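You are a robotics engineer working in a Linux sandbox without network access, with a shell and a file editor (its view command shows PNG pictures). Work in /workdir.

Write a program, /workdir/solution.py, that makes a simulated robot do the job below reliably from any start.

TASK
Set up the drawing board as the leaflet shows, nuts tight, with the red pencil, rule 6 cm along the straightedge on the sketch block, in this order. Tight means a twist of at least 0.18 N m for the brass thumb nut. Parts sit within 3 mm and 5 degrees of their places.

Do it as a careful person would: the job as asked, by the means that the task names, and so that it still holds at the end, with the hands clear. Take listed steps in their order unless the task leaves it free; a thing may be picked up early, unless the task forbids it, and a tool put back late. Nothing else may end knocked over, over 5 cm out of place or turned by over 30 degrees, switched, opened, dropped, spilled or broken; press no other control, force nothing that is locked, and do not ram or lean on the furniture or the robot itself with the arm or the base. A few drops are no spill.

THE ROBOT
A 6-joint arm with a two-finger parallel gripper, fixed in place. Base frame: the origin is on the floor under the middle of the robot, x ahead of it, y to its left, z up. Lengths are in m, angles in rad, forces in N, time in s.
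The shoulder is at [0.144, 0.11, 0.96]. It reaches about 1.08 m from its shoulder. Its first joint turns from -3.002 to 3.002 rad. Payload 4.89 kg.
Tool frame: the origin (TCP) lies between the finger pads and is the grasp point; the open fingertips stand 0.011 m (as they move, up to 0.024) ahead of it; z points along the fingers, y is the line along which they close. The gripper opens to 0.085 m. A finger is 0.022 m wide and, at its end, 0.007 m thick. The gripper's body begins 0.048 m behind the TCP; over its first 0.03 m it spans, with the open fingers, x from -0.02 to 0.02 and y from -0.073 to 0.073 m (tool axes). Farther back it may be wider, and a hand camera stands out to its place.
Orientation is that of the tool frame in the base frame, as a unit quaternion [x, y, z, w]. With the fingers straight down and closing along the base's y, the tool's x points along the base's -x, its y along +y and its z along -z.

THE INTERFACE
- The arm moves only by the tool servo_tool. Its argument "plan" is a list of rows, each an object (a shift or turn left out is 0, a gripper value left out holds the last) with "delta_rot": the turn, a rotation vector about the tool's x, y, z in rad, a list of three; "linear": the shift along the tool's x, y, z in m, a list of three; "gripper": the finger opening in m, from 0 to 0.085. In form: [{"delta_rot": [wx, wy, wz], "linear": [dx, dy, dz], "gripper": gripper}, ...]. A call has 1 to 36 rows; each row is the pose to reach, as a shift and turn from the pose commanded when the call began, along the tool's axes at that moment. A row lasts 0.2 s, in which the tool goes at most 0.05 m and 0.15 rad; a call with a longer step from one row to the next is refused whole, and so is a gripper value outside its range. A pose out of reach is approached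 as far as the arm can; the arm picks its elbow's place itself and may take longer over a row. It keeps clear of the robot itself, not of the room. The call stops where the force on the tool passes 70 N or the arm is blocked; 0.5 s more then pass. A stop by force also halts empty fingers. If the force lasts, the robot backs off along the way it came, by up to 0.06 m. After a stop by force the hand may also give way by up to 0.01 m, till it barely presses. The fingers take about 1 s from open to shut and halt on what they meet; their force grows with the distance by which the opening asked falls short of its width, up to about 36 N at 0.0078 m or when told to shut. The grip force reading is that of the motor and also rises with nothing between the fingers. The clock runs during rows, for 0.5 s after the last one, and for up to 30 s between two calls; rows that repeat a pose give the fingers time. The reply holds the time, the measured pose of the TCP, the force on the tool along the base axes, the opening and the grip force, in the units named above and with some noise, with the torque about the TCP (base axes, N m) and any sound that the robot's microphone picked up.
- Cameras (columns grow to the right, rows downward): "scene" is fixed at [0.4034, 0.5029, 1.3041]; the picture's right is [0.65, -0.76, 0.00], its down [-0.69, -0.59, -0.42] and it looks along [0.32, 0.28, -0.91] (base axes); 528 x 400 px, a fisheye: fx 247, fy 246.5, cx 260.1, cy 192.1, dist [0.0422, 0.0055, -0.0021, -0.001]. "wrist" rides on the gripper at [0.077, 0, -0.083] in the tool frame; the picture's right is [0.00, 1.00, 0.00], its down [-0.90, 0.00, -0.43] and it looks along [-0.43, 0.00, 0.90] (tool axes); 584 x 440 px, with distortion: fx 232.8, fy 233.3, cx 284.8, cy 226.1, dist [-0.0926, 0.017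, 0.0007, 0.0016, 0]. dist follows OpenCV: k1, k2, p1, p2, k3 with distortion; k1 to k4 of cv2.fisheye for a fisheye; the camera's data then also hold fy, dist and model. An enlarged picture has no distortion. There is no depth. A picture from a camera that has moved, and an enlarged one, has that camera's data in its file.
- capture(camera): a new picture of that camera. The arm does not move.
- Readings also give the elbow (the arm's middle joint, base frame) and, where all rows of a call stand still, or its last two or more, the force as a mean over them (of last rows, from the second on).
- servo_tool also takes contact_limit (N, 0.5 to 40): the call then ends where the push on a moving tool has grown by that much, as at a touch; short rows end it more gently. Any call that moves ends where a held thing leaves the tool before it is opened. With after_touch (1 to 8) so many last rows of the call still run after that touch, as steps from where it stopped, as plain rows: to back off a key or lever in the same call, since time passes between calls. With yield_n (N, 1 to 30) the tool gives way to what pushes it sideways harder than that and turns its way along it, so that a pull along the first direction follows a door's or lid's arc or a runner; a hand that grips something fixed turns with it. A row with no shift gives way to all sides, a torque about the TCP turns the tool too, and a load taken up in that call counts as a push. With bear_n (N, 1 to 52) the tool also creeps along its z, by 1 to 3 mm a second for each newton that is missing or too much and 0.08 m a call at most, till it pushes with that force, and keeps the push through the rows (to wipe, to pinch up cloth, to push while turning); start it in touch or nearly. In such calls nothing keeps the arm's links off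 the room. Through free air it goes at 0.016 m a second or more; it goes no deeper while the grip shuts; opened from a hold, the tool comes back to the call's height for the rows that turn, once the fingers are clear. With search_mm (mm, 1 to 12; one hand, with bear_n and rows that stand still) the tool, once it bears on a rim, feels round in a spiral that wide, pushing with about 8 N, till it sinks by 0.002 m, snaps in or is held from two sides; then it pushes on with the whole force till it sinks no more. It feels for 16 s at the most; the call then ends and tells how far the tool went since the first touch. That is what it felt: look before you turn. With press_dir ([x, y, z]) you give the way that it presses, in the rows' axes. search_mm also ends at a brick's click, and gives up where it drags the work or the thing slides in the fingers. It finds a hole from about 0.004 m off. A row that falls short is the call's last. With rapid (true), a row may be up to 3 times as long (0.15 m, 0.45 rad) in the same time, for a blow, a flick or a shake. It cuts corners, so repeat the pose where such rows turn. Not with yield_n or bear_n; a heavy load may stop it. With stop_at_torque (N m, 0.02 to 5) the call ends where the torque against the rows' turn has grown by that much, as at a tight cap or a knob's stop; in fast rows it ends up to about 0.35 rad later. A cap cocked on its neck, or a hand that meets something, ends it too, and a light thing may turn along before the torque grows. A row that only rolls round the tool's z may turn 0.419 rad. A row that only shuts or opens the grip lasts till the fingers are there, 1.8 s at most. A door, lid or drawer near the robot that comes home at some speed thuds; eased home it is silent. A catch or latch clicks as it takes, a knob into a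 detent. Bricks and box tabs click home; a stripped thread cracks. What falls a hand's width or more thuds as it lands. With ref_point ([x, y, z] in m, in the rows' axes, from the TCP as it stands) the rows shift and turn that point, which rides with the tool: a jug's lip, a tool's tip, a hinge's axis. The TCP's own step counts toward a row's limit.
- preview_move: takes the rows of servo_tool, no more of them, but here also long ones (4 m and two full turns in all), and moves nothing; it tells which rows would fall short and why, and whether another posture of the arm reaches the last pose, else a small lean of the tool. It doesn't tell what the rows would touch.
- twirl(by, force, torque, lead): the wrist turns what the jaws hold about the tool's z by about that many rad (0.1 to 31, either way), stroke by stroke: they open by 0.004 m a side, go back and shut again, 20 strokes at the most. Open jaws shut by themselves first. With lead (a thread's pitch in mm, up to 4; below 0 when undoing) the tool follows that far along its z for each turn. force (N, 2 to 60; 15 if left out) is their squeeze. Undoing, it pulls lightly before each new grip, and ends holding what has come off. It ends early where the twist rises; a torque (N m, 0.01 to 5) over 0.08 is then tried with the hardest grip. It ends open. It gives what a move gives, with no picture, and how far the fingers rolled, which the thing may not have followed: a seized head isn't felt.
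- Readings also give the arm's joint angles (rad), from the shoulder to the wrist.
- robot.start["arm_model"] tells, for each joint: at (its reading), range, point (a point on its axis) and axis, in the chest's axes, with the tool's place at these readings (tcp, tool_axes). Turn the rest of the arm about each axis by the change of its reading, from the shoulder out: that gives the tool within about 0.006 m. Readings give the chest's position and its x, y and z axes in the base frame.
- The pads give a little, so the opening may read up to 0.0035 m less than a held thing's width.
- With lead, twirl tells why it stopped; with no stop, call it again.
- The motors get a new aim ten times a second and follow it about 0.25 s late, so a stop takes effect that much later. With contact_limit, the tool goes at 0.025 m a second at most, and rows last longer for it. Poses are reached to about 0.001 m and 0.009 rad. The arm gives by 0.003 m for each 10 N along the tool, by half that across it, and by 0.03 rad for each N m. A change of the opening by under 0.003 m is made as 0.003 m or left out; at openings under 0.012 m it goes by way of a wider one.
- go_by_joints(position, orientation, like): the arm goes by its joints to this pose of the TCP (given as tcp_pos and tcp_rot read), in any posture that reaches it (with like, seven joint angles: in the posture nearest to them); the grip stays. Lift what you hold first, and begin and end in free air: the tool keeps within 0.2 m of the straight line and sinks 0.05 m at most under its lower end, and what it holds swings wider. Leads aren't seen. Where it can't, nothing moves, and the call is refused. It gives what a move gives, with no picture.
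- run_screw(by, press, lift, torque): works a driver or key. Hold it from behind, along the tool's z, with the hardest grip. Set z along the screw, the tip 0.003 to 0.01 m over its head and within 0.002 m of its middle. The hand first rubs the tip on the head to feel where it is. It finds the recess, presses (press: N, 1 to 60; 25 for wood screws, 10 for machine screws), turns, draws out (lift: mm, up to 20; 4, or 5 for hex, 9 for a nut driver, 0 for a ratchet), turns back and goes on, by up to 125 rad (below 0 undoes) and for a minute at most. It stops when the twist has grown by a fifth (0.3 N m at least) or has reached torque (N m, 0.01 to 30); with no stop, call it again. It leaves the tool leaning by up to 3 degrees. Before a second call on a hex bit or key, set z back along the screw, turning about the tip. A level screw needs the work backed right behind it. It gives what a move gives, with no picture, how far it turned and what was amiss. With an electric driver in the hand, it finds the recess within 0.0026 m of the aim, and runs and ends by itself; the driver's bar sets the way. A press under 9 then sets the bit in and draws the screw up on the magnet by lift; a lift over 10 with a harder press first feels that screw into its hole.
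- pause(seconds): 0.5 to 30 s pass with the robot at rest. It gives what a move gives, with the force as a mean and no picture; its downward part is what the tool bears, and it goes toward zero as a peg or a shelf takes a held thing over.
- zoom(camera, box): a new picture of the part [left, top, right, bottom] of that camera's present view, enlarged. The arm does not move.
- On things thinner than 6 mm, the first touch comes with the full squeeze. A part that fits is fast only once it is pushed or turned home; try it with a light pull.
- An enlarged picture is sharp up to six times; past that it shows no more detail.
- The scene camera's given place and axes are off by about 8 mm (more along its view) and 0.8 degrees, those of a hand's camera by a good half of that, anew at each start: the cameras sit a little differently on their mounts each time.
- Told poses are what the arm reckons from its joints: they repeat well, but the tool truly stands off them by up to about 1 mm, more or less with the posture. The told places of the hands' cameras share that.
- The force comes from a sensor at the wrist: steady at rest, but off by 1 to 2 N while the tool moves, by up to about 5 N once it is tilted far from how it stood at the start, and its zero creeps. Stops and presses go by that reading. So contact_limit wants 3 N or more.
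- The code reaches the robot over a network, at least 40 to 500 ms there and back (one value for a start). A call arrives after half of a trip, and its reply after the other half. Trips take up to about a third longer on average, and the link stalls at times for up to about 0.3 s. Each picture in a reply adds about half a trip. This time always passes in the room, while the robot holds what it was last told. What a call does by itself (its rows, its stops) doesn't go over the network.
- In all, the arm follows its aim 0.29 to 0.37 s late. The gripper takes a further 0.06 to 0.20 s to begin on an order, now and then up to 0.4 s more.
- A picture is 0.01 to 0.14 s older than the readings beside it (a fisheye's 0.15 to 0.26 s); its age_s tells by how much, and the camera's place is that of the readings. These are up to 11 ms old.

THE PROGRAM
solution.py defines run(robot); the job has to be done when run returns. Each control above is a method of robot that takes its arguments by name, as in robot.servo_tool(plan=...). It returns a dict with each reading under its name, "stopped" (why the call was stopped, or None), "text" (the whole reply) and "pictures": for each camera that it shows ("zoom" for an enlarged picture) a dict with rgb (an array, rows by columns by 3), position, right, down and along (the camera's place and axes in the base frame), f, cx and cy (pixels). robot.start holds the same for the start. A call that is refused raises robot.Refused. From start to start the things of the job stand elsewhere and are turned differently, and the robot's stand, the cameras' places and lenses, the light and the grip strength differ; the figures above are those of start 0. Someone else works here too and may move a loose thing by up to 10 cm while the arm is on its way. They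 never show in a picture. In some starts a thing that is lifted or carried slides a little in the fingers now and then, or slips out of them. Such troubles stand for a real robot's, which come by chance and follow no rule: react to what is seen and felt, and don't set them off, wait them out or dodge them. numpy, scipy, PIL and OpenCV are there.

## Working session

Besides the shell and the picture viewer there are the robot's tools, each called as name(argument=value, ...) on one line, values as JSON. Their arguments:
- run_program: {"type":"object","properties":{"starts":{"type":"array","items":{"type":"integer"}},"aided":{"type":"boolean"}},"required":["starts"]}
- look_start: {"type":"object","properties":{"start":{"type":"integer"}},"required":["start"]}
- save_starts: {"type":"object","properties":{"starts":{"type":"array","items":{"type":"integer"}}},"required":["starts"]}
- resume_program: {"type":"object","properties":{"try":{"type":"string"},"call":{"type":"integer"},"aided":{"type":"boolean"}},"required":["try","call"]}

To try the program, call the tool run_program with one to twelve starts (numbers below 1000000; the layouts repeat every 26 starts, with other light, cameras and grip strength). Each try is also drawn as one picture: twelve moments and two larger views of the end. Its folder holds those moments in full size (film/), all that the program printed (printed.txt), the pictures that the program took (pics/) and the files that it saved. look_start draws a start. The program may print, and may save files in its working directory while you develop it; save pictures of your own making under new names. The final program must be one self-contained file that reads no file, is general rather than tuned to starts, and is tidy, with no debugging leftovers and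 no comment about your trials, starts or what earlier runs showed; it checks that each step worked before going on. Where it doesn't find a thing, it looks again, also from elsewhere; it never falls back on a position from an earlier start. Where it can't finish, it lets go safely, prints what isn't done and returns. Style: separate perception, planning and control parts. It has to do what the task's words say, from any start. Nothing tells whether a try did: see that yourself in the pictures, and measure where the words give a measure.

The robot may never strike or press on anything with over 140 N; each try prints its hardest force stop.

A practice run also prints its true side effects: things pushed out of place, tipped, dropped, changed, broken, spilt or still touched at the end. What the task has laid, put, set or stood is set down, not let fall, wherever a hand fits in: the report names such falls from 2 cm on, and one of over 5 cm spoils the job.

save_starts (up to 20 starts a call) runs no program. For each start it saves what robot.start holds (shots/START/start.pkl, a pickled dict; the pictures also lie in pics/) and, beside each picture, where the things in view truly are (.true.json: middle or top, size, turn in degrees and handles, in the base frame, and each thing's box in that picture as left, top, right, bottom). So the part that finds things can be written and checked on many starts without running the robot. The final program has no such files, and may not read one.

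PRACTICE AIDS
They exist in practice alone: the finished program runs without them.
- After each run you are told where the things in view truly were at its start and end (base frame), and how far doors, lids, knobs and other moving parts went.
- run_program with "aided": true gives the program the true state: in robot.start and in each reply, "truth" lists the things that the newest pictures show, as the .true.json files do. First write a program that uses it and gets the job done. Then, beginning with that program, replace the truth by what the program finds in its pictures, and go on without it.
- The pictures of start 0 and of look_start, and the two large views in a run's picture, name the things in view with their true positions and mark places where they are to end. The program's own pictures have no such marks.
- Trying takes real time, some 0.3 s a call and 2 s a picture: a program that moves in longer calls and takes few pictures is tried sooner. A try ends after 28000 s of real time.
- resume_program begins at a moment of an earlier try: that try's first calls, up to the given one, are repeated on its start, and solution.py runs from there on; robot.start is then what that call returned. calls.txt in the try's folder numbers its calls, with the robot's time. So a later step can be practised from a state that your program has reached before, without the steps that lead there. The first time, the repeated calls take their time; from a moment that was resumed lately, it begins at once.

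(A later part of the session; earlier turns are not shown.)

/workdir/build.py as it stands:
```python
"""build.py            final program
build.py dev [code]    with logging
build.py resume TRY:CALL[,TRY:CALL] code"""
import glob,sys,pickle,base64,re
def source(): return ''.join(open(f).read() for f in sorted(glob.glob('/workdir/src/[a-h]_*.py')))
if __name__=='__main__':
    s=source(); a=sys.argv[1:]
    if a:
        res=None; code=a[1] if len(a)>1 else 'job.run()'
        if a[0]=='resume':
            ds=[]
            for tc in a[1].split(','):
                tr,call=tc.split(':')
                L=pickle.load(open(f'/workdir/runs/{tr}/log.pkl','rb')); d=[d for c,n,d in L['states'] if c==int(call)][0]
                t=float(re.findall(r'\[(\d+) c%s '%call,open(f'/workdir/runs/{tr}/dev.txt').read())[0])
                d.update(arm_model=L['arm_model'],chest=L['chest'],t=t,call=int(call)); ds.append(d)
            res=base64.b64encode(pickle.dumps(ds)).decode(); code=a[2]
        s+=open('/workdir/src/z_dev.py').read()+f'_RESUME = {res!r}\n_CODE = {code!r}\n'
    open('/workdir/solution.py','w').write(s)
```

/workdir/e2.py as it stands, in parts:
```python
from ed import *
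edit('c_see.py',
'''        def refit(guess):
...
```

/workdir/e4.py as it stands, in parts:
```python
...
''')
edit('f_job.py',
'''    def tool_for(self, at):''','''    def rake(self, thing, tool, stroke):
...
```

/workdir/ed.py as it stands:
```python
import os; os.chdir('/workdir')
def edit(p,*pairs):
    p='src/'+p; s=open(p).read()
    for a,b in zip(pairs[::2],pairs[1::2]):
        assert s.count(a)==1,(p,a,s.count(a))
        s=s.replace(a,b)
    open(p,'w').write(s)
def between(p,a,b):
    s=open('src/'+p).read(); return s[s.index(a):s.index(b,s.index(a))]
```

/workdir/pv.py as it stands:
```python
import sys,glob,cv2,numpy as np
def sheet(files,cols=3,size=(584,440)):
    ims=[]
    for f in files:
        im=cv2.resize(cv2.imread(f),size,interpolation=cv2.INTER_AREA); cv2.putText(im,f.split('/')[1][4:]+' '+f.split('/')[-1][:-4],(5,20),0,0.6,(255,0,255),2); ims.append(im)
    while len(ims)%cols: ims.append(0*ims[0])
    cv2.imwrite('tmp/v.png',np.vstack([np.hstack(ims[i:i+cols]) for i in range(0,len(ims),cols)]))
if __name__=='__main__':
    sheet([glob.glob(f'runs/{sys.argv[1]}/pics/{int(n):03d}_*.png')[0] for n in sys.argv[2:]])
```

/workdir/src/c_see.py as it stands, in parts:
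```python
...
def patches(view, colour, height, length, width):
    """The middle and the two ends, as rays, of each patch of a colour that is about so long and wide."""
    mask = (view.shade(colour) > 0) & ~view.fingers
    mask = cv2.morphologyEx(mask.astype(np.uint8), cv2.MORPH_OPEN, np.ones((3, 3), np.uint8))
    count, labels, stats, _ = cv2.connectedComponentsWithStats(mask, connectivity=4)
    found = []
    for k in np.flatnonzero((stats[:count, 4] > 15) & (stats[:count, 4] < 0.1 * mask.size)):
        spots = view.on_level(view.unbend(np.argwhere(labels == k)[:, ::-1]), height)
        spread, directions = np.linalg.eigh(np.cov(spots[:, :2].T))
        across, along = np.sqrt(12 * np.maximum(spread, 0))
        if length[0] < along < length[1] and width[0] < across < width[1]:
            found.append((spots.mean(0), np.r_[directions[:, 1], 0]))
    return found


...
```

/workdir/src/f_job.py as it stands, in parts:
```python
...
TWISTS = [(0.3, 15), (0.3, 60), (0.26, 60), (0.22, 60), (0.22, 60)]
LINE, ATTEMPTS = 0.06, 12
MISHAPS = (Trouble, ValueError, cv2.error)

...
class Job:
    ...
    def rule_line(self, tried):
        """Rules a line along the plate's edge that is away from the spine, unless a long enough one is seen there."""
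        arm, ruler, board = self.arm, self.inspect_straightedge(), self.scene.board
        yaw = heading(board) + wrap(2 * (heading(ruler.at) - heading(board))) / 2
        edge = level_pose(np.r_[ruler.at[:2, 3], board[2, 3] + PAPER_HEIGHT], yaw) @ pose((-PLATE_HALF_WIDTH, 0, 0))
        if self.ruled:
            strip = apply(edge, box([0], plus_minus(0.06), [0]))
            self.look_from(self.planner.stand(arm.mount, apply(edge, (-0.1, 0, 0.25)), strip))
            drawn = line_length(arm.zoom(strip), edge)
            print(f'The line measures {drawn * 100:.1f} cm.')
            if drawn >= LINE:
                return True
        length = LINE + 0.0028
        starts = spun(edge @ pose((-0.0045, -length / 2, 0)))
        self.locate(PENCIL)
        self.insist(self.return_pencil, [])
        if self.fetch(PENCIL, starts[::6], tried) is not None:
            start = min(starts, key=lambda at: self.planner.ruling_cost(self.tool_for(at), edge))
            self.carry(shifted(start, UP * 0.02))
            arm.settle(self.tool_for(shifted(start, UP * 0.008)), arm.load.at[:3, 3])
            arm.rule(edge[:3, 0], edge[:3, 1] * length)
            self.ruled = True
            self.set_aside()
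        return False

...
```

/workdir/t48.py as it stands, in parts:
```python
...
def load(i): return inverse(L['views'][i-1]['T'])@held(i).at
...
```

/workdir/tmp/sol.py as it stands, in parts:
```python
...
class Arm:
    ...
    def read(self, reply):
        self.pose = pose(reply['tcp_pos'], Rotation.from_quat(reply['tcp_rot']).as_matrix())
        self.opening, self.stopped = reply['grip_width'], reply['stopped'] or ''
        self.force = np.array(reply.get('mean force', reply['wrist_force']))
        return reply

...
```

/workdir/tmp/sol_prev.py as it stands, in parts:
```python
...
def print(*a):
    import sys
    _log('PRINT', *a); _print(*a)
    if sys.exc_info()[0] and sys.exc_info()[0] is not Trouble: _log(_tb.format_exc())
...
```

```bash
cd /workdir && python3 - <<'EOF'
from ed import edit
edit('f_job.py','''LINE, ATTEMPTS = 0.06, 12
MISHAPS''','''
# The line's length, the width of the lead's stroke, and how much farther the hand goes, as the dragged tip lags.
LINE, STROKE_WIDTH, OVERRUN = 0.06, 0.0006, 0.0035

ATTEMPTS = 12
MISHAPS''',
'''            if drawn >= LINE:''','''            if drawn >= LINE + STROKE_WIDTH:''',
'''        length = LINE + 0.0028''','''        length = LINE + OVERRUN''')
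edit('c_see.py','''"""The middle and the two ends, as rays, of each patch of a colour that is about so long and wide."""''',
'''"""The middle of each patch of a colour that is about so long and wide at a height, and the way it lies."""''')
EOF
awk 'length>120{print FILENAME": "FNR}' src/[a-f]_*.py; python3 build.py && python3 -c "import solution" && grep -c "development" solution.py; sed -n '/^SURVEY/,/^def details/p' solution.py
```

```text
0
SURVEY = [(x, y) for x in (-0.06, 0.11) for y in (-0.32, -0.12, 0.1, 0.3)]
OUTSKIRTS = [(0.03, -0.45), (-0.14, -0.22), (-0.14, 0), (-0.14, 0.22), (0.03, 0.45), (0.03, 0)]
SOUGHT_WITH = {NUT: (PEG, PENCIL), PEG: (NUT, PENCIL), PENCIL: (NUT, PEG, KIT)}

# Pairs of torque and squeeze: where the pads slip on a nut, they squeeze harder and ask less, yet more than tight.
TWISTS = [(0.3, 15), (0.3, 60), (0.26, 60), (0.22, 60), (0.22, 60)]

# The line's length, the width of the lead's stroke, and how much farther the hand goes, as the dragged tip lags.
LINE, STROKE_WIDTH, OVERRUN = 0.06, 0.0006, 0.0035

ATTEMPTS = 12
MISHAPS = (Trouble, ValueError, cv2.error)


def details(thing):
```

run_program(starts=[209,210,211,212,213,214,215,216,217,218,219,220], aided=false)

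```text
start 209: the program ran to its end; ended at 1245 s after 556 calls; force stops 0; side effects: none; picture: runs/034_start209/film.png
truly, at the start (base frame, m): sketch block middle [0.686, 0.519, 0.747], turned -171.0 degrees; steel straightedge middle [0.872, 0.24, 0.757], turned -90.0 degrees; brass peg middle [0.706, -0.068, 0.752], turned 179.0 degrees; brass thumb nut middle [0.767, 0.08, 0.746], turned 111.0 degrees; red pencil middle [0.828, 0.02, 0.815], turned -90.0 degrees
truly, at the end (base frame, m): sketch block middle [0.727, 0.241, 0.767], turned -90.0 degrees; steel straightedge middle [0.696, 0.241, 0.774], turned -90.0 degrees; brass peg middle [0.695, 0.344, 0.772], turned -165.0 degrees; brass peg middle [0.696, 0.138, 0.772], turned 75.0 degrees; brass thumb nut middle [0.8, 0.186, 0.782], turned -24.0 degrees; brass thumb nut middle [0.799, 0.296, 0.782], turned 60.0 degrees; red pencil middle [0.831, 0.019, 0.815], turned -105.0 degrees; beech drawing board middle [0.715, 0.24, 0.762], turned -90.0 degrees; ruling kit board middle [0.75, 0.27, 0.762], turned -90.0 degrees; drawing board leaflet middle [1.033, 0.282, 0.863], turned -89.0 degrees
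The line measures 6.1 cm.
The board is set up and the line is ruled.

start 210: the program ran to its end; ended at 1063 s after 582 calls; force stops 0; side effects: none; picture: runs/034_start210/film.png
truly, at the start (base frame, m): sketch block middle [0.585, 0.623, 0.747], turned 12.0 degrees; steel straightedge middle [0.722, 0.34, 0.757], turned -90.0 degrees; brass peg middle [0.626, 0.146, 0.761], turned 66.0 degrees; brass peg middle [0.464, 0.127, 0.761], turned 39.0 degrees; brass thumb nut middle [0.725, 0.088, 0.746], turned 68.0 degrees; brass thumb nut middle [0.539, 0.172, 0.746], turned 119.0 degrees; red pencil middle [0.678, 0.12, 0.815], turned -90.0 degrees
truly, at the end (base frame, m): sketch block middle [0.577, 0.339, 0.767], turned -90.0 degrees; steel straightedge middle [0.546, 0.34, 0.774], turned -90.0 degrees; brass peg middle [0.546, 0.443, 0.772], turned 82.0 degrees; brass peg middle [0.545, 0.237, 0.772], turned 54.0 degrees; brass thumb nut middle [0.65, 0.285, 0.782], turned -53.0 degrees; brass thumb nut middle [0.65, 0.395, 0.782], turned 120.0 degrees; red pencil middle [0.682, 0.122, 0.815], turned -90.0 degrees; beech drawing board middle [0.565, 0.34, 0.762], turned -90.0 degrees; ruling kit board middle [0.6, 0.37, 0.762], turned -90.0 degrees; drawing board leaflet middle [0.878, 0.355, 0.863], turned -91.0 degrees
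The line measures 6.3 cm.
The board is set up and the line is ruled.

start 211: the program ran to its end; ended at 1196 s after 568 calls; force stops 0; side effects: none; picture: runs/034_start211/film.png
truly, at the start (base frame, m): sketch block middle [0.668, 0.62, 0.747], turned -59.0 degrees; steel straightedge middle [0.872, 0.34, 0.757], turned -90.0 degrees; brass peg middle [0.758, 0.169, 0.761], turned 47.0 degrees; brass peg middle [0.655, 0.156, 0.761], turned -121.0 degrees; brass thumb nut middle [0.761, 0.032, 0.742], turned 177.0 degrees; brass thumb nut middle [0.824, 0.03, 0.739], turned 86.0 degrees; red pencil middle [0.828, 0.12, 0.815], turned -90.0 degrees
truly, at the end (base frame, m): sketch block middle [0.727, 0.34, 0.767], turned -90.0 degrees; steel straightedge middle [0.696, 0.34, 0.774], turned -90.0 degrees; brass peg middle [0.696, 0.443, 0.772], turned 76.0 degrees; brass peg middle [0.696, 0.237, 0.772], turned -105.0 degrees; brass thumb nut middle [0.8, 0.285, 0.782], turned -109.0 degrees; brass thumb nut middle [0.8, 0.395, 0.782], turned 131.0 degrees; red pencil middle [0.832, 0.119, 0.815], turned -90.0 degrees; beech drawing board middle [0.715, 0.34, 0.762], turned -90.0 degrees; ruling kit board middle [0.75, 0.37, 0.762], turned -90.0 degrees; drawing board leaflet middle [1.032, 0.352, 0.863], turned -90.0 degrees
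The line measures 6.2 cm.
The board is set up and the line is ruled.

start 212: the program ran to its end; ended at 1152 s after 546 calls; force stops 0; side effects: none; picture: runs/034_start212/film.png
truly, at the start (base frame, m): sketch block middle [0.705, 0.594, 0.747], turned -99.0 degrees; steel straightedge middle [0.872, 0.29, 0.757], turned -90.0 degrees; brass peg middle [0.871, 0.105, 0.761], turned 21.0 degrees; brass peg middle [0.788, 0.015, 0.761], turned -147.0 degrees; brass thumb nut middle [0.621, -0.005, 0.746], turned -164.0 degrees; red pencil middle [0.828, 0.07, 0.815], turned -90.0 degrees; beech drawing board middle [0.715, 0.29, 0.762], turned -90.0 degrees; ruling kit board middle [0.75, 0.32, 0.762], turned -90.0 degrees
truly, at the end (base frame, m): sketch block middle [0.728, 0.291, 0.767], turned -90.0 degrees; steel straightedge middle [0.696, 0.29, 0.774], turned -90.0 degrees; brass peg middle [0.696, 0.394, 0.772], turned 136.0 degrees; brass peg middle [0.696, 0.187, 0.772], turned -147.0 degrees; brass thumb nut middle [0.8, 0.235, 0.782], turned -174.0 degrees; brass thumb nut middle [0.8, 0.345, 0.782], turned 170.0 degrees; red pencil middle [0.832, 0.068, 0.815], turned -90.0 degrees; beech drawing board middle [0.715, 0.29, 0.762], turned -90.0 degrees; ruling kit board middle [0.75, 0.32, 0.762], turned -90.0 degrees; drawing board leaflet middle [1.027, 0.313, 0.863], turned -90.0 degrees
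The line measures 6.2 cm.
The board is set up and the line is ruled.

start 213: the program ran to its end; ended at 985 s after 553 calls; force stops 0; side effects: none; picture: runs/034_start213/film.png
truly, at the start (base frame, m): sketch block middle [0.704, 0.471, 0.747], turned 87.0 degrees; steel straightedge middle [0.872, 0.24, 0.757], turned -90.0 degrees; brass peg middle [0.876, 0.073, 0.761], turned 41.0 degrees; brass peg middle [0.711, 0.087, 0.761], turned 95.0 degrees; brass thumb nut middle [0.666, -0.032, 0.746], turned 97.0 degrees; brass thumb nut middle [0.825, -0.038, 0.746], turned -139.0 degrees; red pencil middle [0.828, 0.02, 0.815], turned -90.0 degrees
truly, at the end (base frame, m): sketch block middle [0.726, 0.239, 0.767], turned -90.0 degrees; steel straightedge middle [0.696, 0.24, 0.774], turned -90.0 degrees; brass peg middle [0.695, 0.137, 0.772], turned 43.0 degrees; brass peg middle [0.696, 0.343, 0.772], turned 155.0 degrees; brass thumb nut middle [0.8, 0.184, 0.782], turned 72.0 degrees; brass thumb nut middle [0.8, 0.294, 0.782], turned 134.0 degrees; red pencil middle [0.829, 0.02, 0.815], turned -105.0 degrees; beech drawing board middle [0.715, 0.24, 0.762], turned -90.0 degrees; ruling kit board middle [0.75, 0.27, 0.762], turned -90.0 degrees; drawing board leaflet middle [1.028, 0.27, 0.863], turned -90.0 degrees
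The line measures 6.2 cm.
The board is set up and the line is ruled.

start 214: the program ran to its end; ended at 1213 s after 590 calls; force stops 0; side effects: none; picture: runs/034_start214/film.png
truly, at the start (base frame, m): sketch block middle [0.809, 0.461, 0.747], turned -101.0 degrees; steel straightedge middle [0.872, 0.19, 0.757], turned -90.0 degrees; brass peg middle [0.63, -0.001, 0.761], turned -142.0 degrees; brass peg middle [0.638, -0.108, 0.761], turned 36.0 degrees; brass thumb nut middle [0.786, -0.071, 0.746], turned -23.0 degrees; brass thumb nut middle [0.847, 0.038, 0.746], turned -100.0 degrees; red pencil middle [0.828, -0.03, 0.815], turned -90.0 degrees; beech drawing board middle [0.715, 0.19, 0.762], turned -90.0 degrees; ruling kit board middle [0.75, 0.22, 0.762], turned -90.0 degrees
truly, at the end (base frame, m): sketch block middle [0.727, 0.19, 0.767], turned -90.0 degrees; steel straightedge middle [0.696, 0.191, 0.774], turned -90.0 degrees; brass peg middle [0.696, 0.294, 0.772], turned -128.0 degrees; brass peg middle [0.696, 0.088, 0.772], turned 111.0 degrees; brass thumb nut middle [0.8, 0.135, 0.782], turned 47.0 degrees; brass thumb nut middle [0.8, 0.245, 0.782], turned -27.0 degrees; red pencil middle [0.831, -0.031, 0.815], turned -105.0 degrees; beech drawing board middle [0.715, 0.19, 0.762], turned -90.0 degrees; ruling kit board middle [0.75, 0.22, 0.762], turned -90.0 degrees; drawing board leaflet middle [1.033, 0.195, 0.863], turned -90.0 degrees
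Mishap: the thumb nut left the fingers.
The line measures 6.2 cm.
The board is set up and the line is ruled.

start 215: the program ran to its end; ended at 1244 s after 620 calls; force stops 0; side effects: ruling peg1 on the floor; picture: runs/034_start215/film.png
truly, at the start (base frame, m): sketch block middle [0.639, 0.593, 0.747], turned -101.0 degrees; steel straightedge middle [0.772, 0.29, 0.757], turned -90.0 degrees; brass peg middle [0.492, 0.05, 0.761], turned 5.0 degrees; brass peg middle [0.741, 0.036, 0.761], turned 72.0 degrees; brass thumb nut middle [0.742, -0.021, 0.739], turned 142.0 degrees; brass thumb nut middle [0.65, -0.019, 0.741], turned -106.0 degrees; red pencil middle [0.728, 0.07, 0.815], turned -90.0 degrees; beech drawing board middle [0.615, 0.29, 0.762], turned -90.0 degrees; ruling kit board middle [0.65, 0.32, 0.762], turned -90.0 degrees
truly, at the end (base frame, m): sketch block middle [0.627, 0.29, 0.767], turned -90.0 degrees; steel straightedge middle [0.595, 0.29, 0.774], turned -90.0 degrees; brass peg middle [0.595, 0.393, 0.771], turned 34.0 degrees; brass thumb nut middle [0.699, 0.235, 0.782], turned -144.0 degrees; brass thumb nut middle [0.699, 0.345, 0.782], turned -15.0 degrees; striped cloth middle [0.665, 0.813, 0.757], its own corners [[0.764, 0.861, 0.748], [0.796, 0.816, 0.744], [0.575, 0.695, 0.73], [0.569, 0.864, 0.73]], 29% lying open; beech drawing board middle [0.614, 0.29, 0.762], turned -90.0 degrees; ruling kit board middle [0.65, 0.32, 0.762], turned -90.0 degrees
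Mishap: the sketch block left the fingers.
Mishap: the straightedge left the fingers.
Mishap: the peg left the fingers.
Mishap: no peg is to be seen.
Mishap: no peg is to be seen.
Mishap: no peg is to be seen.
Stopped: no peg is to be seen. Not done: the second peg through its lug; the ruled line; the pencil back in its holder; the hand clear.

start 216: the program ran to its end; ended at 1328 s after 554 calls; force stops 0; side effects: none; picture: runs/034_start216/film.png
truly, at the start (base frame, m): sketch block middle [0.61, 0.487, 0.747], turned -109.0 degrees; steel straightedge middle [0.722, 0.24, 0.757], turned -90.0 degrees; brass peg middle [0.553, 0.07, 0.761], turned -38.0 degrees; brass peg middle [0.646, 0.04, 0.761], turned -82.0 degrees; brass thumb nut middle [0.49, 0.073, 0.746], turned -112.0 degrees; brass thumb nut middle [0.6, -0.057, 0.746], turned 85.0 degrees; red pencil middle [0.678, 0.02, 0.815], turned -90.0 degrees; beech drawing board middle [0.565, 0.24, 0.762], turned -90.0 degrees; ruling kit board middle [0.6, 0.27, 0.762], turned -90.0 degrees; drawing board leaflet middle [0.882, 0.283, 0.863], turned -90.0 degrees
truly, at the end (base frame, m): sketch block middle [0.576, 0.24, 0.767], turned -90.0 degrees; steel straightedge middle [0.545, 0.241, 0.774], turned -90.0 degrees; brass peg middle [0.545, 0.344, 0.771], turned -9.0 degrees; brass peg middle [0.545, 0.138, 0.771], turned -52.0 degrees; brass thumb nut middle [0.649, 0.295, 0.782], turned -119.0 degrees; brass thumb nut middle [0.649, 0.185, 0.782], turned 119.0 degrees; red pencil middle [0.681, 0.019, 0.815], turned -105.0 degrees; beech drawing board middle [0.564, 0.24, 0.762], turned -90.0 degrees; ruling kit board middle [0.6, 0.27, 0.762], turned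 -90.0 degrees; drawing board leaflet middle [0.882, 0.283, 0.863], turned -90.0 degrees
The line measures 6.3 cm.
The board is set up and the line is ruled.

start 217: the program ran to its end; ended at 1367 s after 586 calls; force stops 0; side effects: none; picture: runs/034_start217/film.png
truly, at the start (base frame, m): sketch block middle [0.809, 0.619, 0.747], turned -90.0 degrees; steel straightedge middle [0.872, 0.34, 0.757], turned -90.0 degrees; brass peg middle [0.605, 0.124, 0.761], turned -33.0 degrees; brass thumb nut middle [0.687, 0.044, 0.746], turned 170.0 degrees; brass thumb nut middle [0.795, 0.058, 0.746], turned 113.0 degrees; red pencil middle [0.828, 0.12, 0.815], turned -90.0 degrees
truly, at the end (base frame, m): sketch block middle [0.728, 0.34, 0.767], turned -90.0 degrees; steel straightedge middle [0.696, 0.341, 0.774], turned -90.0 degrees; brass peg middle [0.696, 0.238, 0.771], turned -78.0 degrees; brass peg middle [0.695, 0.444, 0.771], turned -2.0 degrees; brass thumb nut middle [0.8, 0.285, 0.782], turned 160.0 degrees; brass thumb nut middle [0.8, 0.395, 0.782], turned 74.0 degrees; red pencil middle [0.828, 0.119, 0.815], turned -90.0 degrees; beech drawing board middle [0.715, 0.34, 0.762], turned -90.0 degrees; ruling kit board middle [0.75, 0.37, 0.762], turned -90.0 degrees; drawing board leaflet middle [1.028, 0.37, 0.863], turned -90.0 degrees
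The line measures 6.3 cm.
The board is set up and the line is ruled.

start 218: the program ran to its end; ended at 1013 s after 560 calls; force stops 0; side effects: none; picture: runs/034_start218/film.png
truly, at the start (base frame, m): sketch block middle [0.715, 0.531, 0.747], turned 178.0 degrees; steel straightedge middle [0.872, 0.24, 0.757], turned -90.0 degrees; brass peg middle [0.778, -0.012, 0.761], turned -72.0 degrees; brass peg middle [0.619, -0.071, 0.752], turned 34.0 degrees; brass thumb nut middle [0.816, -0.074, 0.737], turned -74.0 degrees; brass thumb nut middle [0.887, 0.089, 0.746], turned -85.0 degrees; red pencil middle [0.828, 0.02, 0.815], turned -90.0 degrees; beech drawing board middle [0.715, 0.24, 0.762], turned -90.0 degrees; ruling kit board middle [0.75, 0.27, 0.762], turned -90.0 degrees
truly, at the end (base frame, m): sketch block middle [0.728, 0.241, 0.767], turned -90.0 degrees; steel straightedge middle [0.697, 0.241, 0.774], turned -90.0 degrees; brass peg middle [0.697, 0.344, 0.772], turned -57.0 degrees; brass peg middle [0.697, 0.138, 0.772], turned 34.0 degrees; brass thumb nut middle [0.801, 0.186, 0.782], turned 164.0 degrees; brass thumb nut middle [0.801, 0.296, 0.782], turned -19.0 degrees; red pencil middle [0.832, 0.019, 0.815], turned -105.0 degrees; beech drawing board middle [0.716, 0.241, 0.762], turned -90.0 degrees; ruling kit board middle [0.75, 0.27, 0.762], turned -90.0 degrees; drawing board leaflet middle [1.028, 0.27, 0.863], turned -90.0 degrees
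The line measures 6.2 cm.
The board is set up and the line is ruled.

start 219: the program ran to its end; ended at 1346 s after 671 calls; force stops 0; side effects: none; picture: runs/034_start219/film.png
truly, at the start (base frame, m): sketch block middle [0.63, 0.495, 0.747], turned -90.0 degrees; steel straightedge middle [0.772, 0.24, 0.757], turned -90.0 degrees; brass peg middle [0.8, -0.044, 0.761], turned -61.0 degrees; brass peg middle [0.79, -0.004, 0.761], turned -69.0 degrees; brass thumb nut middle [0.583, -0.009, 0.746], turned 13.0 degrees; brass thumb nut middle [0.496, 0.025, 0.746], turned 171.0 degrees; red pencil middle [0.728, 0.02, 0.815], turned -90.0 degrees
truly, at the end (base frame, m): sketch block middle [0.627, 0.241, 0.767], turned -90.0 degrees; steel straightedge middle [0.596, 0.242, 0.774], turned -90.0 degrees; brass peg middle [0.596, 0.138, 0.772], turned -60.0 degrees; brass peg middle [0.595, 0.344, 0.772], turned -52.0 degrees; brass thumb nut middle [0.7, 0.296, 0.782], turned 5.0 degrees; brass thumb nut middle [0.7, 0.186, 0.782], turned 153.0 degrees; red pencil middle [0.731, 0.02, 0.815], turned -105.0 degrees; beech drawing board middle [0.615, 0.241, 0.762], turned -90.0 degrees; ruling kit board middle [0.65, 0.27, 0.762], turned -90.0 degrees; drawing board leaflet middle [0.928, 0.27, 0.863], turned -90.0 degrees
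Mishap: the peg does not go home.
The line measures 6.3 cm.
The board is set up and the line is ruled.

start 220: the program ran to its end; ended at 1091 s after 549 calls; force stops 0; side effects: none; picture: runs/034_start220/film.png
truly, at the start (base frame, m): sketch block middle [0.568, 0.681, 0.747], turned -177.0 degrees; steel straightedge middle [0.772, 0.39, 0.757], turned -90.0 degrees; brass peg middle [0.541, 0.091, 0.761], turned -3.0 degrees; brass peg middle [0.599, 0.203, 0.761], turned 138.0 degrees; brass thumb nut middle [0.481, 0.188, 0.741], turned 112.0 degrees; brass thumb nut middle [0.69, 0.206, 0.746], turned 119.0 degrees; red pencil middle [0.728, 0.17, 0.815], turned -90.0 degrees
truly, at the end (base frame, m): sketch block middle [0.627, 0.39, 0.767], turned -90.0 degrees; steel straightedge middle [0.596, 0.391, 0.774], turned -90.0 degrees; brass peg middle [0.597, 0.288, 0.772], turned 14.0 degrees; brass peg middle [0.596, 0.494, 0.772], turned 166.0 degrees; brass thumb nut middle [0.7, 0.335, 0.782], turned 107.0 degrees; brass thumb nut middle [0.7, 0.445, 0.782], turned 120.0 degrees; red pencil middle [0.728, 0.168, 0.815], turned -90.0 degrees; beech drawing board middle [0.615, 0.39, 0.762], turned -90.0 degrees; ruling kit board middle [0.65, 0.42, 0.762], turned -90.0 degrees; drawing board leaflet middle [0.93, 0.486, 0.863], turned -90.0 degrees
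The line measures 6.2 cm.
The board is set up and the line is ruled.
```

```bash
cd /workdir && cat > t53.py <<'EOF'
import glob,re,numpy as np
np.set_printoptions(suppress=True)
def parse(s): return [(n.strip(),np.array(p.split(),float),int(float(l))) for n,p,l in re.findall(r'([a-z ]+) \[([^\]]*)\] lean ([\d.]+)',s)]
for d in sorted(glob.glob('runs/0[123]*')):
    try: Ls=open(d+'/dev.txt').read().splitlines()
    except OSError: continue
    B=None; last=None; sv=[]
    for i,l in enumerate(Ls):
        m=re.search(r'(?:find_board =|track_board = \w+) \[([^\]]*)\]',l)
        if m: B=np.array(m.group(1).split(),float)
        if ' take = ' in l: last=parse(l.split('take = ')[1])[0]; t0=int(l[1:].split()[0])
        if 'survey = ' in l: sv=parse(l.split('survey = ')[1])
        if re.search('Mishap: (the (peg|thumb nut) left|forced)',l) and last and last[0] in('peg','thumb nut') and B is not None:
            prev=Ls[i-1]; m=re.search(r'\[([-\d., ]+)\] F',prev)
            at=((np.array(m.group(1).replace(',',' ').split(),float)-B)*1000).round() if m else parse(prev.split('DROP')[1])[0][1].round() if 'DROP' in prev else None
            nxt=next((parse(x.split('survey = ')[1]) for x in Ls[i:] if 'survey = ' in x),[])
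            new=[(p.round(),le) for n,p,le in nxt if n==last[0] and min([np.linalg.norm(p-q) for k,q,_ in sv if k==n and np.linalg.norm(q-last[1])>15] or [99])>15]
            print(d[5:],last[0][-3:],'FORCED' if 'forced' in l else 'slip  ','from',last[1].round(),'after',int(l[1:].split()[0])-t0,'s at',at,'->',new)
EOF
python3 t53.py; grep -n "servo_tool" runs/034_start215/calls.txt | tail -1; ls runs/034_start215/pics | grep png | awk -F_ '$1>520' | tr '\n' ' '
```

```text
012_start0 nut slip   from [  80. -274.  -20.] after 1 s at [  79. -274.   86.] -> [(array([  79., -272.,  -18.]), 4)]
015_start1 peg slip   from [ 199. -280.  -20.] after 5 s at [ 200. -279.  141.] -> [(array([ 201., -281.,  -24.]), 74)]
017_start27 nut FORCED from [  71. -160.  -20.] after 9 s at [ 78. -76.  50.] -> [(array([ 52., -68.,  16.]), 80)]
017_start27 peg FORCED from [   9. -308.  -29.] after 8 s at [   5. -119.   52.] -> [(array([   6., -106.,   15.]), 10)]
017_start29 nut FORCED from [  65. -303.  -24.] after 15 s at [ 0. 10. 52.] -> [(array([5., 7., 4.]), 3)]
017_start29 peg FORCED from [  62. -170.  -20.] after 7 s at [24. 26. 52.] -> [(array([-112.,  -11.,    5.]), 86)]
017_start31 nut FORCED from [ 130. -278.  -20.] after 18 s at [ -99. -167.   50.] -> [(array([-109., -157.,  -18.]), 87)]
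017_start31 peg FORCED from [  16. -153.  -20.] after 8 s at [10. 51. 52.] -> [(array([-6., 50., 10.]), 86)]
017_start33 nut FORCED from [  56. -305.  -24.] after 10 s at [  57. -284.   90.] -> [(array([  48., -317.,  -33.]), 4)]
017_start33 peg FORCED from [-104. -241.  -20.] after 6 s at [ -80. -184.   52.] -> [(array([ -97., -186.,  -24.]), 84)]
017_start33 peg slip   from [ -96. -187.  -16.] after 1 s at [-134. -195.   60.] -> []
017_start36 nut FORCED from [ 192. -152.  -20.] after 9 s at [ 180. -105.   51.] -> [(array([ 186., -107.,   -2.]), 14)]
017_start36 peg FORCED from [  86. -251.  -20.] after 8 s at [ 36. -77.  52.] -> [(array([ 39., -69.,   7.]), 90)]
017_start38 nut FORCED from [  95. -184.  -20.] after 9 s at [ 96. -78.  51.] -> [(array([  77., -113.,   -5.]), 1)]
017_start38 peg slip   from [   4. -176.  -15.] after 4 s at [ -0. -83.  66.] -> [(array([ -33., -182.,  -14.]), 86)]
017_start38 peg slip   from [ -34. -182.  -15.] after 5 s at [-21. -22.  70.] -> []
023_start53 nut FORCED from [  72. -160.  -20.] after 7 s at [  78. -161.   51.] -> [(array([  65., -200.,  -25.]), 2)]
023_start53 peg FORCED from [  10. -309.  -29.] after 10 s at [  11. -158.   25.] -> [(array([ -35., -230.,  -15.]), 86)]
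023_start54 nut FORCED from [  -6. -168.  -20.] after 11 s at [ 52. -43.  30.] -> [(array([ 43., -48.,   5.]), 2)]
023_start54 peg FORCED from [  81. -193.  -20.] after 9 s at [ 40. -71.  23.] -> [(array([ 49., -66.,  11.]), 87)]
023_start55 nut FORCED from [  66. -302.  -23.] after 20 s at [  77. -295.   24.] -> [(array([  83., -294.,  -19.]), 4)]
023_start55 nut slip   from [  83. -294.  -20.] after 4 s at [  88. -226.   69.] -> [(array([ 116., -255.,   -5.]), 92)]
023_start55 peg FORCED from [  69. -168.  -20.] after 7 s at [  61. -109.   18.] -> [(array([  79., -159.,  -20.]), 79)]
023_start55 peg slip   from [  -3. -239.  -14.] after 7 s at [ -50. -241.   44.] -> [(array([ -78., -244.,   25.]), 156)]
023_start55 peg slip   from [  -3. -239.  -14.] after 79 s at [ -92. -261.   19.] -> [(array([ -43., -252.,  -14.]), 87)]
023_start56 nut FORCED from [ 191. -270.  -20.] after 13 s at [145. -80.  38.] -> [(array([146., -94.,  -7.]), 86)]
023_start57 nut FORCED from [ 129. -278.  -21.] after 13 s at [ -36. -182.    9.] -> [(array([ -32., -180.,  -21.]), 5)]
023_start57 nut slip   from [ 129. -278.  -21.] after 62 s at [ -32. -180.   19.] -> []
023_start57 peg FORCED from [  16. -153.  -21.] after 9 s at [-2. 40. 42.] -> [(array([ 8., 42., 11.]), 87)]
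023_start57 peg slip   from [  16. -153.  -21.] after 96 s at [64. 26. 51.] -> []
023_start58 nut FORCED from [ 152. -152.  -20.] after 11 s at [131. -67.  43.] -> [(array([144., -82., -17.]), 6)]
023_start58 peg FORCED from [ -65. -191.  -20.] after 7 s at [ -53. -136.   17.] -> []
023_start59 nut FORCED from [  56. -303.  -23.] after 12 s at [  54. -315.   -1.] -> [(array([  57., -316.,  -28.]), 10)]
023_start59 peg FORCED from [-102. -240.  -20.] after 8 s at [ -91. -226.   -3.] -> [(array([ -97., -224.,  -15.]), 98)]
023_start60 nut FORCED from [ -55. -167.  -21.] after 10 s at [ -24. -118.   20.] -> [(array([ -26., -116.,   -1.]), 4)]
023_start60 peg FORCED from [   9. -170.  -20.] after 5 s at [   3. -172.   24.] -> [(array([ -69., -177.,  -15.]), 87)]
028_start79 peg slip   from [ 200. -277.  -20.] after 6 s at [ 189. -267.  157.] -> [(array([ 193., -279.,  -12.]), 103)]
031_start70 nut slip   from [ 178. -295.  -20.] after 2 s at [ 177. -296.   62.] -> [(array([ 180., -304.,  -14.]), 85)]
031_start80 peg slip   from [ -81. -214.  -20.] after 3 s at [ -20. -130.   79.] -> []
031_start90 nut slip   from [  94. -184.  -20.] after 210 s at [-126. -202.   21.] -> []
033_start50 peg slip   from [ -66. -150.  -20.] after 3 s at [ -60. -130.   65.] -> [(array([ -64., -137.,  -14.]), 88)]
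620:620 1243.5 s servo_tool
521_zoom.png 524_zoom.png 536_wrist.png 537_zoom.png 538_zoom.png 540_wrist.png 541_zoom.png 542_zoom.png 544_wrist.png 545_zoom.png 546_zoom.png 548_wrist.png 550_wrist.png 552_wrist.png 554_wrist.png 556_wrist.png 558_wrist.png 560_wrist.png 562_wrist.png 565_wrist.png 567_wrist.png 569_wrist.png 571_wrist.png 573_wrist.png 575_wrist.png 577_wrist.png 578_zoom.png 580_wrist.png 581_zoom.png 583_wrist.png 584_zoom.png 589_wrist.png 590_zoom.png 591_zoom.png 593_wrist.png 594_zoom.png 595_zoom.png 597_wrist.png 598_zoom.png 599_zoom.png 601_wrist.png 604_wrist.png 606_wrist.png 608_wrist.png 610_wrist.png 612_wrist.png 614_wrist.png 616_wrist.png 618_wrist.png 620_wrist.png 622_wrist.png 624_wrist.png 626_wrist.png 628_wrist.png 633_wrist.png 634_zoom.png 635_zoom.png 638_wrist.png 639_zoom.png 640_zoom.png 642_wrist.png 643_zoom.png 644_zoom.png 646_wrist.png 648_wrist.png 650_wrist.png 652_wrist.png 654_wrist.png 656_wrist.png 658_wrist.png 660_wrist.png 662_wrist.png 664_wrist.png 666_wrist.png 668_wrist.png 670_wrist.png 672_wrist.png 
```

```bash
cd /workdir && python3 - <<'EOF'
import glob,json,numpy as np
fs=sorted(glob.glob('runs/034_start215/pics/*.json'),key=lambda f:int(f.split('/')[-1].split('_')[0]))
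for f in fs:
    n=int(f.split('/')[-1].split('_')[0])
    if 470<n<552:
        j=json.load(open(f)); print(f.split('/')[-1][:-5],(np.array(j['position'])*1000).round().astype(int),end=' | ')
EOF
echo; awk 'NR>455 && NR<512{printf "%s:%s:%s ", $1,$2,substr($4,1,1)}' runs/034_start215/calls.txt
```

```text
472_wrist [ 518  420 1016] | 473_zoom [ 518  420 1016] | 474_zoom [ 518  420 1016] | 476_wrist [ 520  160 1016] | 477_zoom [ 520  160 1016] | 478_zoom [ 520  160 1016] | 480_wrist [ 724  215 1032] | 481_zoom [ 724  215 1032] | 482_zoom [ 724  215 1032] | 484_wrist [ 725  317 1017] | 485_zoom [ 725  317 1017] | 487_wrist [ 465  317 1016] | 488_zoom [ 465  317 1016] | 490_wrist [ 594  542 1024] | 491_zoom [ 594  542 1024] | 493_wrist [ 669  419 1038] | 494_zoom [ 669  419 1038] | 495_zoom [ 669  419 1038] | 497_wrist [ 670  159 1016] | 498_zoom [ 670  159 1016] | 499_zoom [ 670  159 1016] | 501_wrist [ 445  289 1016] | 502_zoom [ 445  289 1016] | 503_zoom [ 445  289 1016] | 505_wrist [ 534  169 1051] | 507_wrist [ 704  169 1050] | 510_wrist [ 704  -32 1051] | 512_wrist [ 533  -31 1050] | 514_wrist [ 592   36 1017] | 515_zoom [ 592   36 1017] | 517_wrist [ 781  106 1016] | 518_zoom [ 781  106 1016] | 520_wrist [ 816  -94 1018] | 521_zoom [ 816  -93 1018] | 524_zoom [742 -86 900] | 536_wrist [ 520  160 1016] | 537_zoom [ 520  160 1016] | 538_zoom [ 520  160 1016] | 540_wrist [ 520  420 1016] | 541_zoom [ 520  420 1016] | 542_zoom [ 520  420 1016] | 544_wrist [ 725  214 1032] | 545_zoom [ 725  214 1032] | 546_zoom [ 725  214 1032] | 548_wrist [ 705  170 1050] | 550_wrist [ 535  170 1050] | 
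456:950.9:s 457:951.1:c 458:954.3:s 459:954.5:c 460:957.5:s 461:957.7:c 462:960.9:s 463:961.1:c 464:961.4:z 465:964.6:s 466:964.8:c 467:965.1:z 468:968.4:s 469:968.6:c 470:969.0:z 471:983.1:s 472:989.8:s 473:990.0:z 474:991.5:s 475:994.4:s 476:995.9:s 477:998.5:s 478:1001.5:s 479:1002.9:s 480:1005.4:s 481:1006.7:s 482:1011.9:s 483:1014.1:s 484:1014.4:c 485:1014.6:z 486:1015.0:z 487:1018.7:s 488:1018.9:c 489:1019.2:z 490:1019.5:z 491:1023.3:s 492:1023.6:c 493:1023.9:z 494:1024.2:z 495:1029.0:s 496:1029.2:c 497:1032.2:s 498:1032.4:c 499:1035.7:s 500:1035.9:c 501:1038.8:s 502:1039.1:c 503:1042.3:s 504:1042.5:c 505:1045.1:s 506:1045.4:c 507:1051.6:s 508:1051.8:c 509:1054.9:s 510:1055.2:c 511:1059.5:s 
```

```bash
cd /workdir && python3 - <<'EOF'
import glob,json,numpy as np
fs=sorted(glob.glob('runs/034_start219/pics/*.json'),key=lambda f:int(f.split('/')[-1].split('_')[0]))
for f in fs:
    n=int(f.split('/')[-1].split('_')[0])
    if 385<n<560:
        j=json.load(open(f)); print(f.split('/')[-1][:5],(np.array(j['position'])*1000).round().astype(int),end='|')
EOF
python3 pv.py 034_start215 514 520 524 536 548 550
```

```text
389_z [521 324 927]|390_w [521 324 927]|391_z [521 324 927]|396_z [521 325 909]|400_z [522 323 910]|406_z [521 325 910]|412_z [520 324 909]|416_z [520 323 909]|422_z [522 322 910]|426_z [521 326 910]|430_z [521 326 910]|434_z [519 325 910]|439_z [518 323 910]|444_z [520 323 910]|449_z [522 321 910]|453_z [524 323 911]|457_z [523 325 911]|461_z [532 392 889]|474_w [ 520  370 1016]|475_z [ 520  370 1016]|476_z [ 520  370 1016]|478_w [ 519  111 1015]|479_z [ 519  111 1015]|480_z [ 519  111 1015]|482_w [ 745  240 1037]|483_z [ 745  240 1037]|484_z [ 745  240 1037]|486_w [ 706  121 1049]|488_w [ 536  120 1050]|490_w [ 537  -80 1049]|492_w [ 707  -80 1049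]|494_w [ 526  299 1017]|495_z [ 526  299 1017]|497_w [ 729  354 1016]|498_z [ 729  354 1016]|500_w [ 525  559 1016]|501_z [ 525  559 1016]|504_z [524 429 926]|513_z [520 324 928]|514_w [520 324 928]|515_z [520 324 928]|526_w [ 519  372 1015]|527_z [ 519  372 1015]|528_z [ 519  372 1015]|530_w [ 519  112 1016]|531_z [ 519  112 1016]|532_z [ 519  112 1016]|534_w [ 743  241 1038]|535_z [ 744  242 1038]|536_z [ 744  242 1038]|538_w [ 725  269 1019]|539_z [ 725  269 1019]|541_w [ 595  495 1022]|542_z [ 595  495 1022]|544_w [ 465  269 1016]|545_z [ 465  269 1016]|548_w [ 520  371 1016]|549_z [ 520  371 1016]|550_z [ 520  371 1016]|552_w [ 520  112 1017]|553_z [ 520  112 1017]|554_z [ 520  112 1017]|556_w [ 745  241 1038]|557_z [ 745  241 1038]|558_z [ 745  241 1038]|
```

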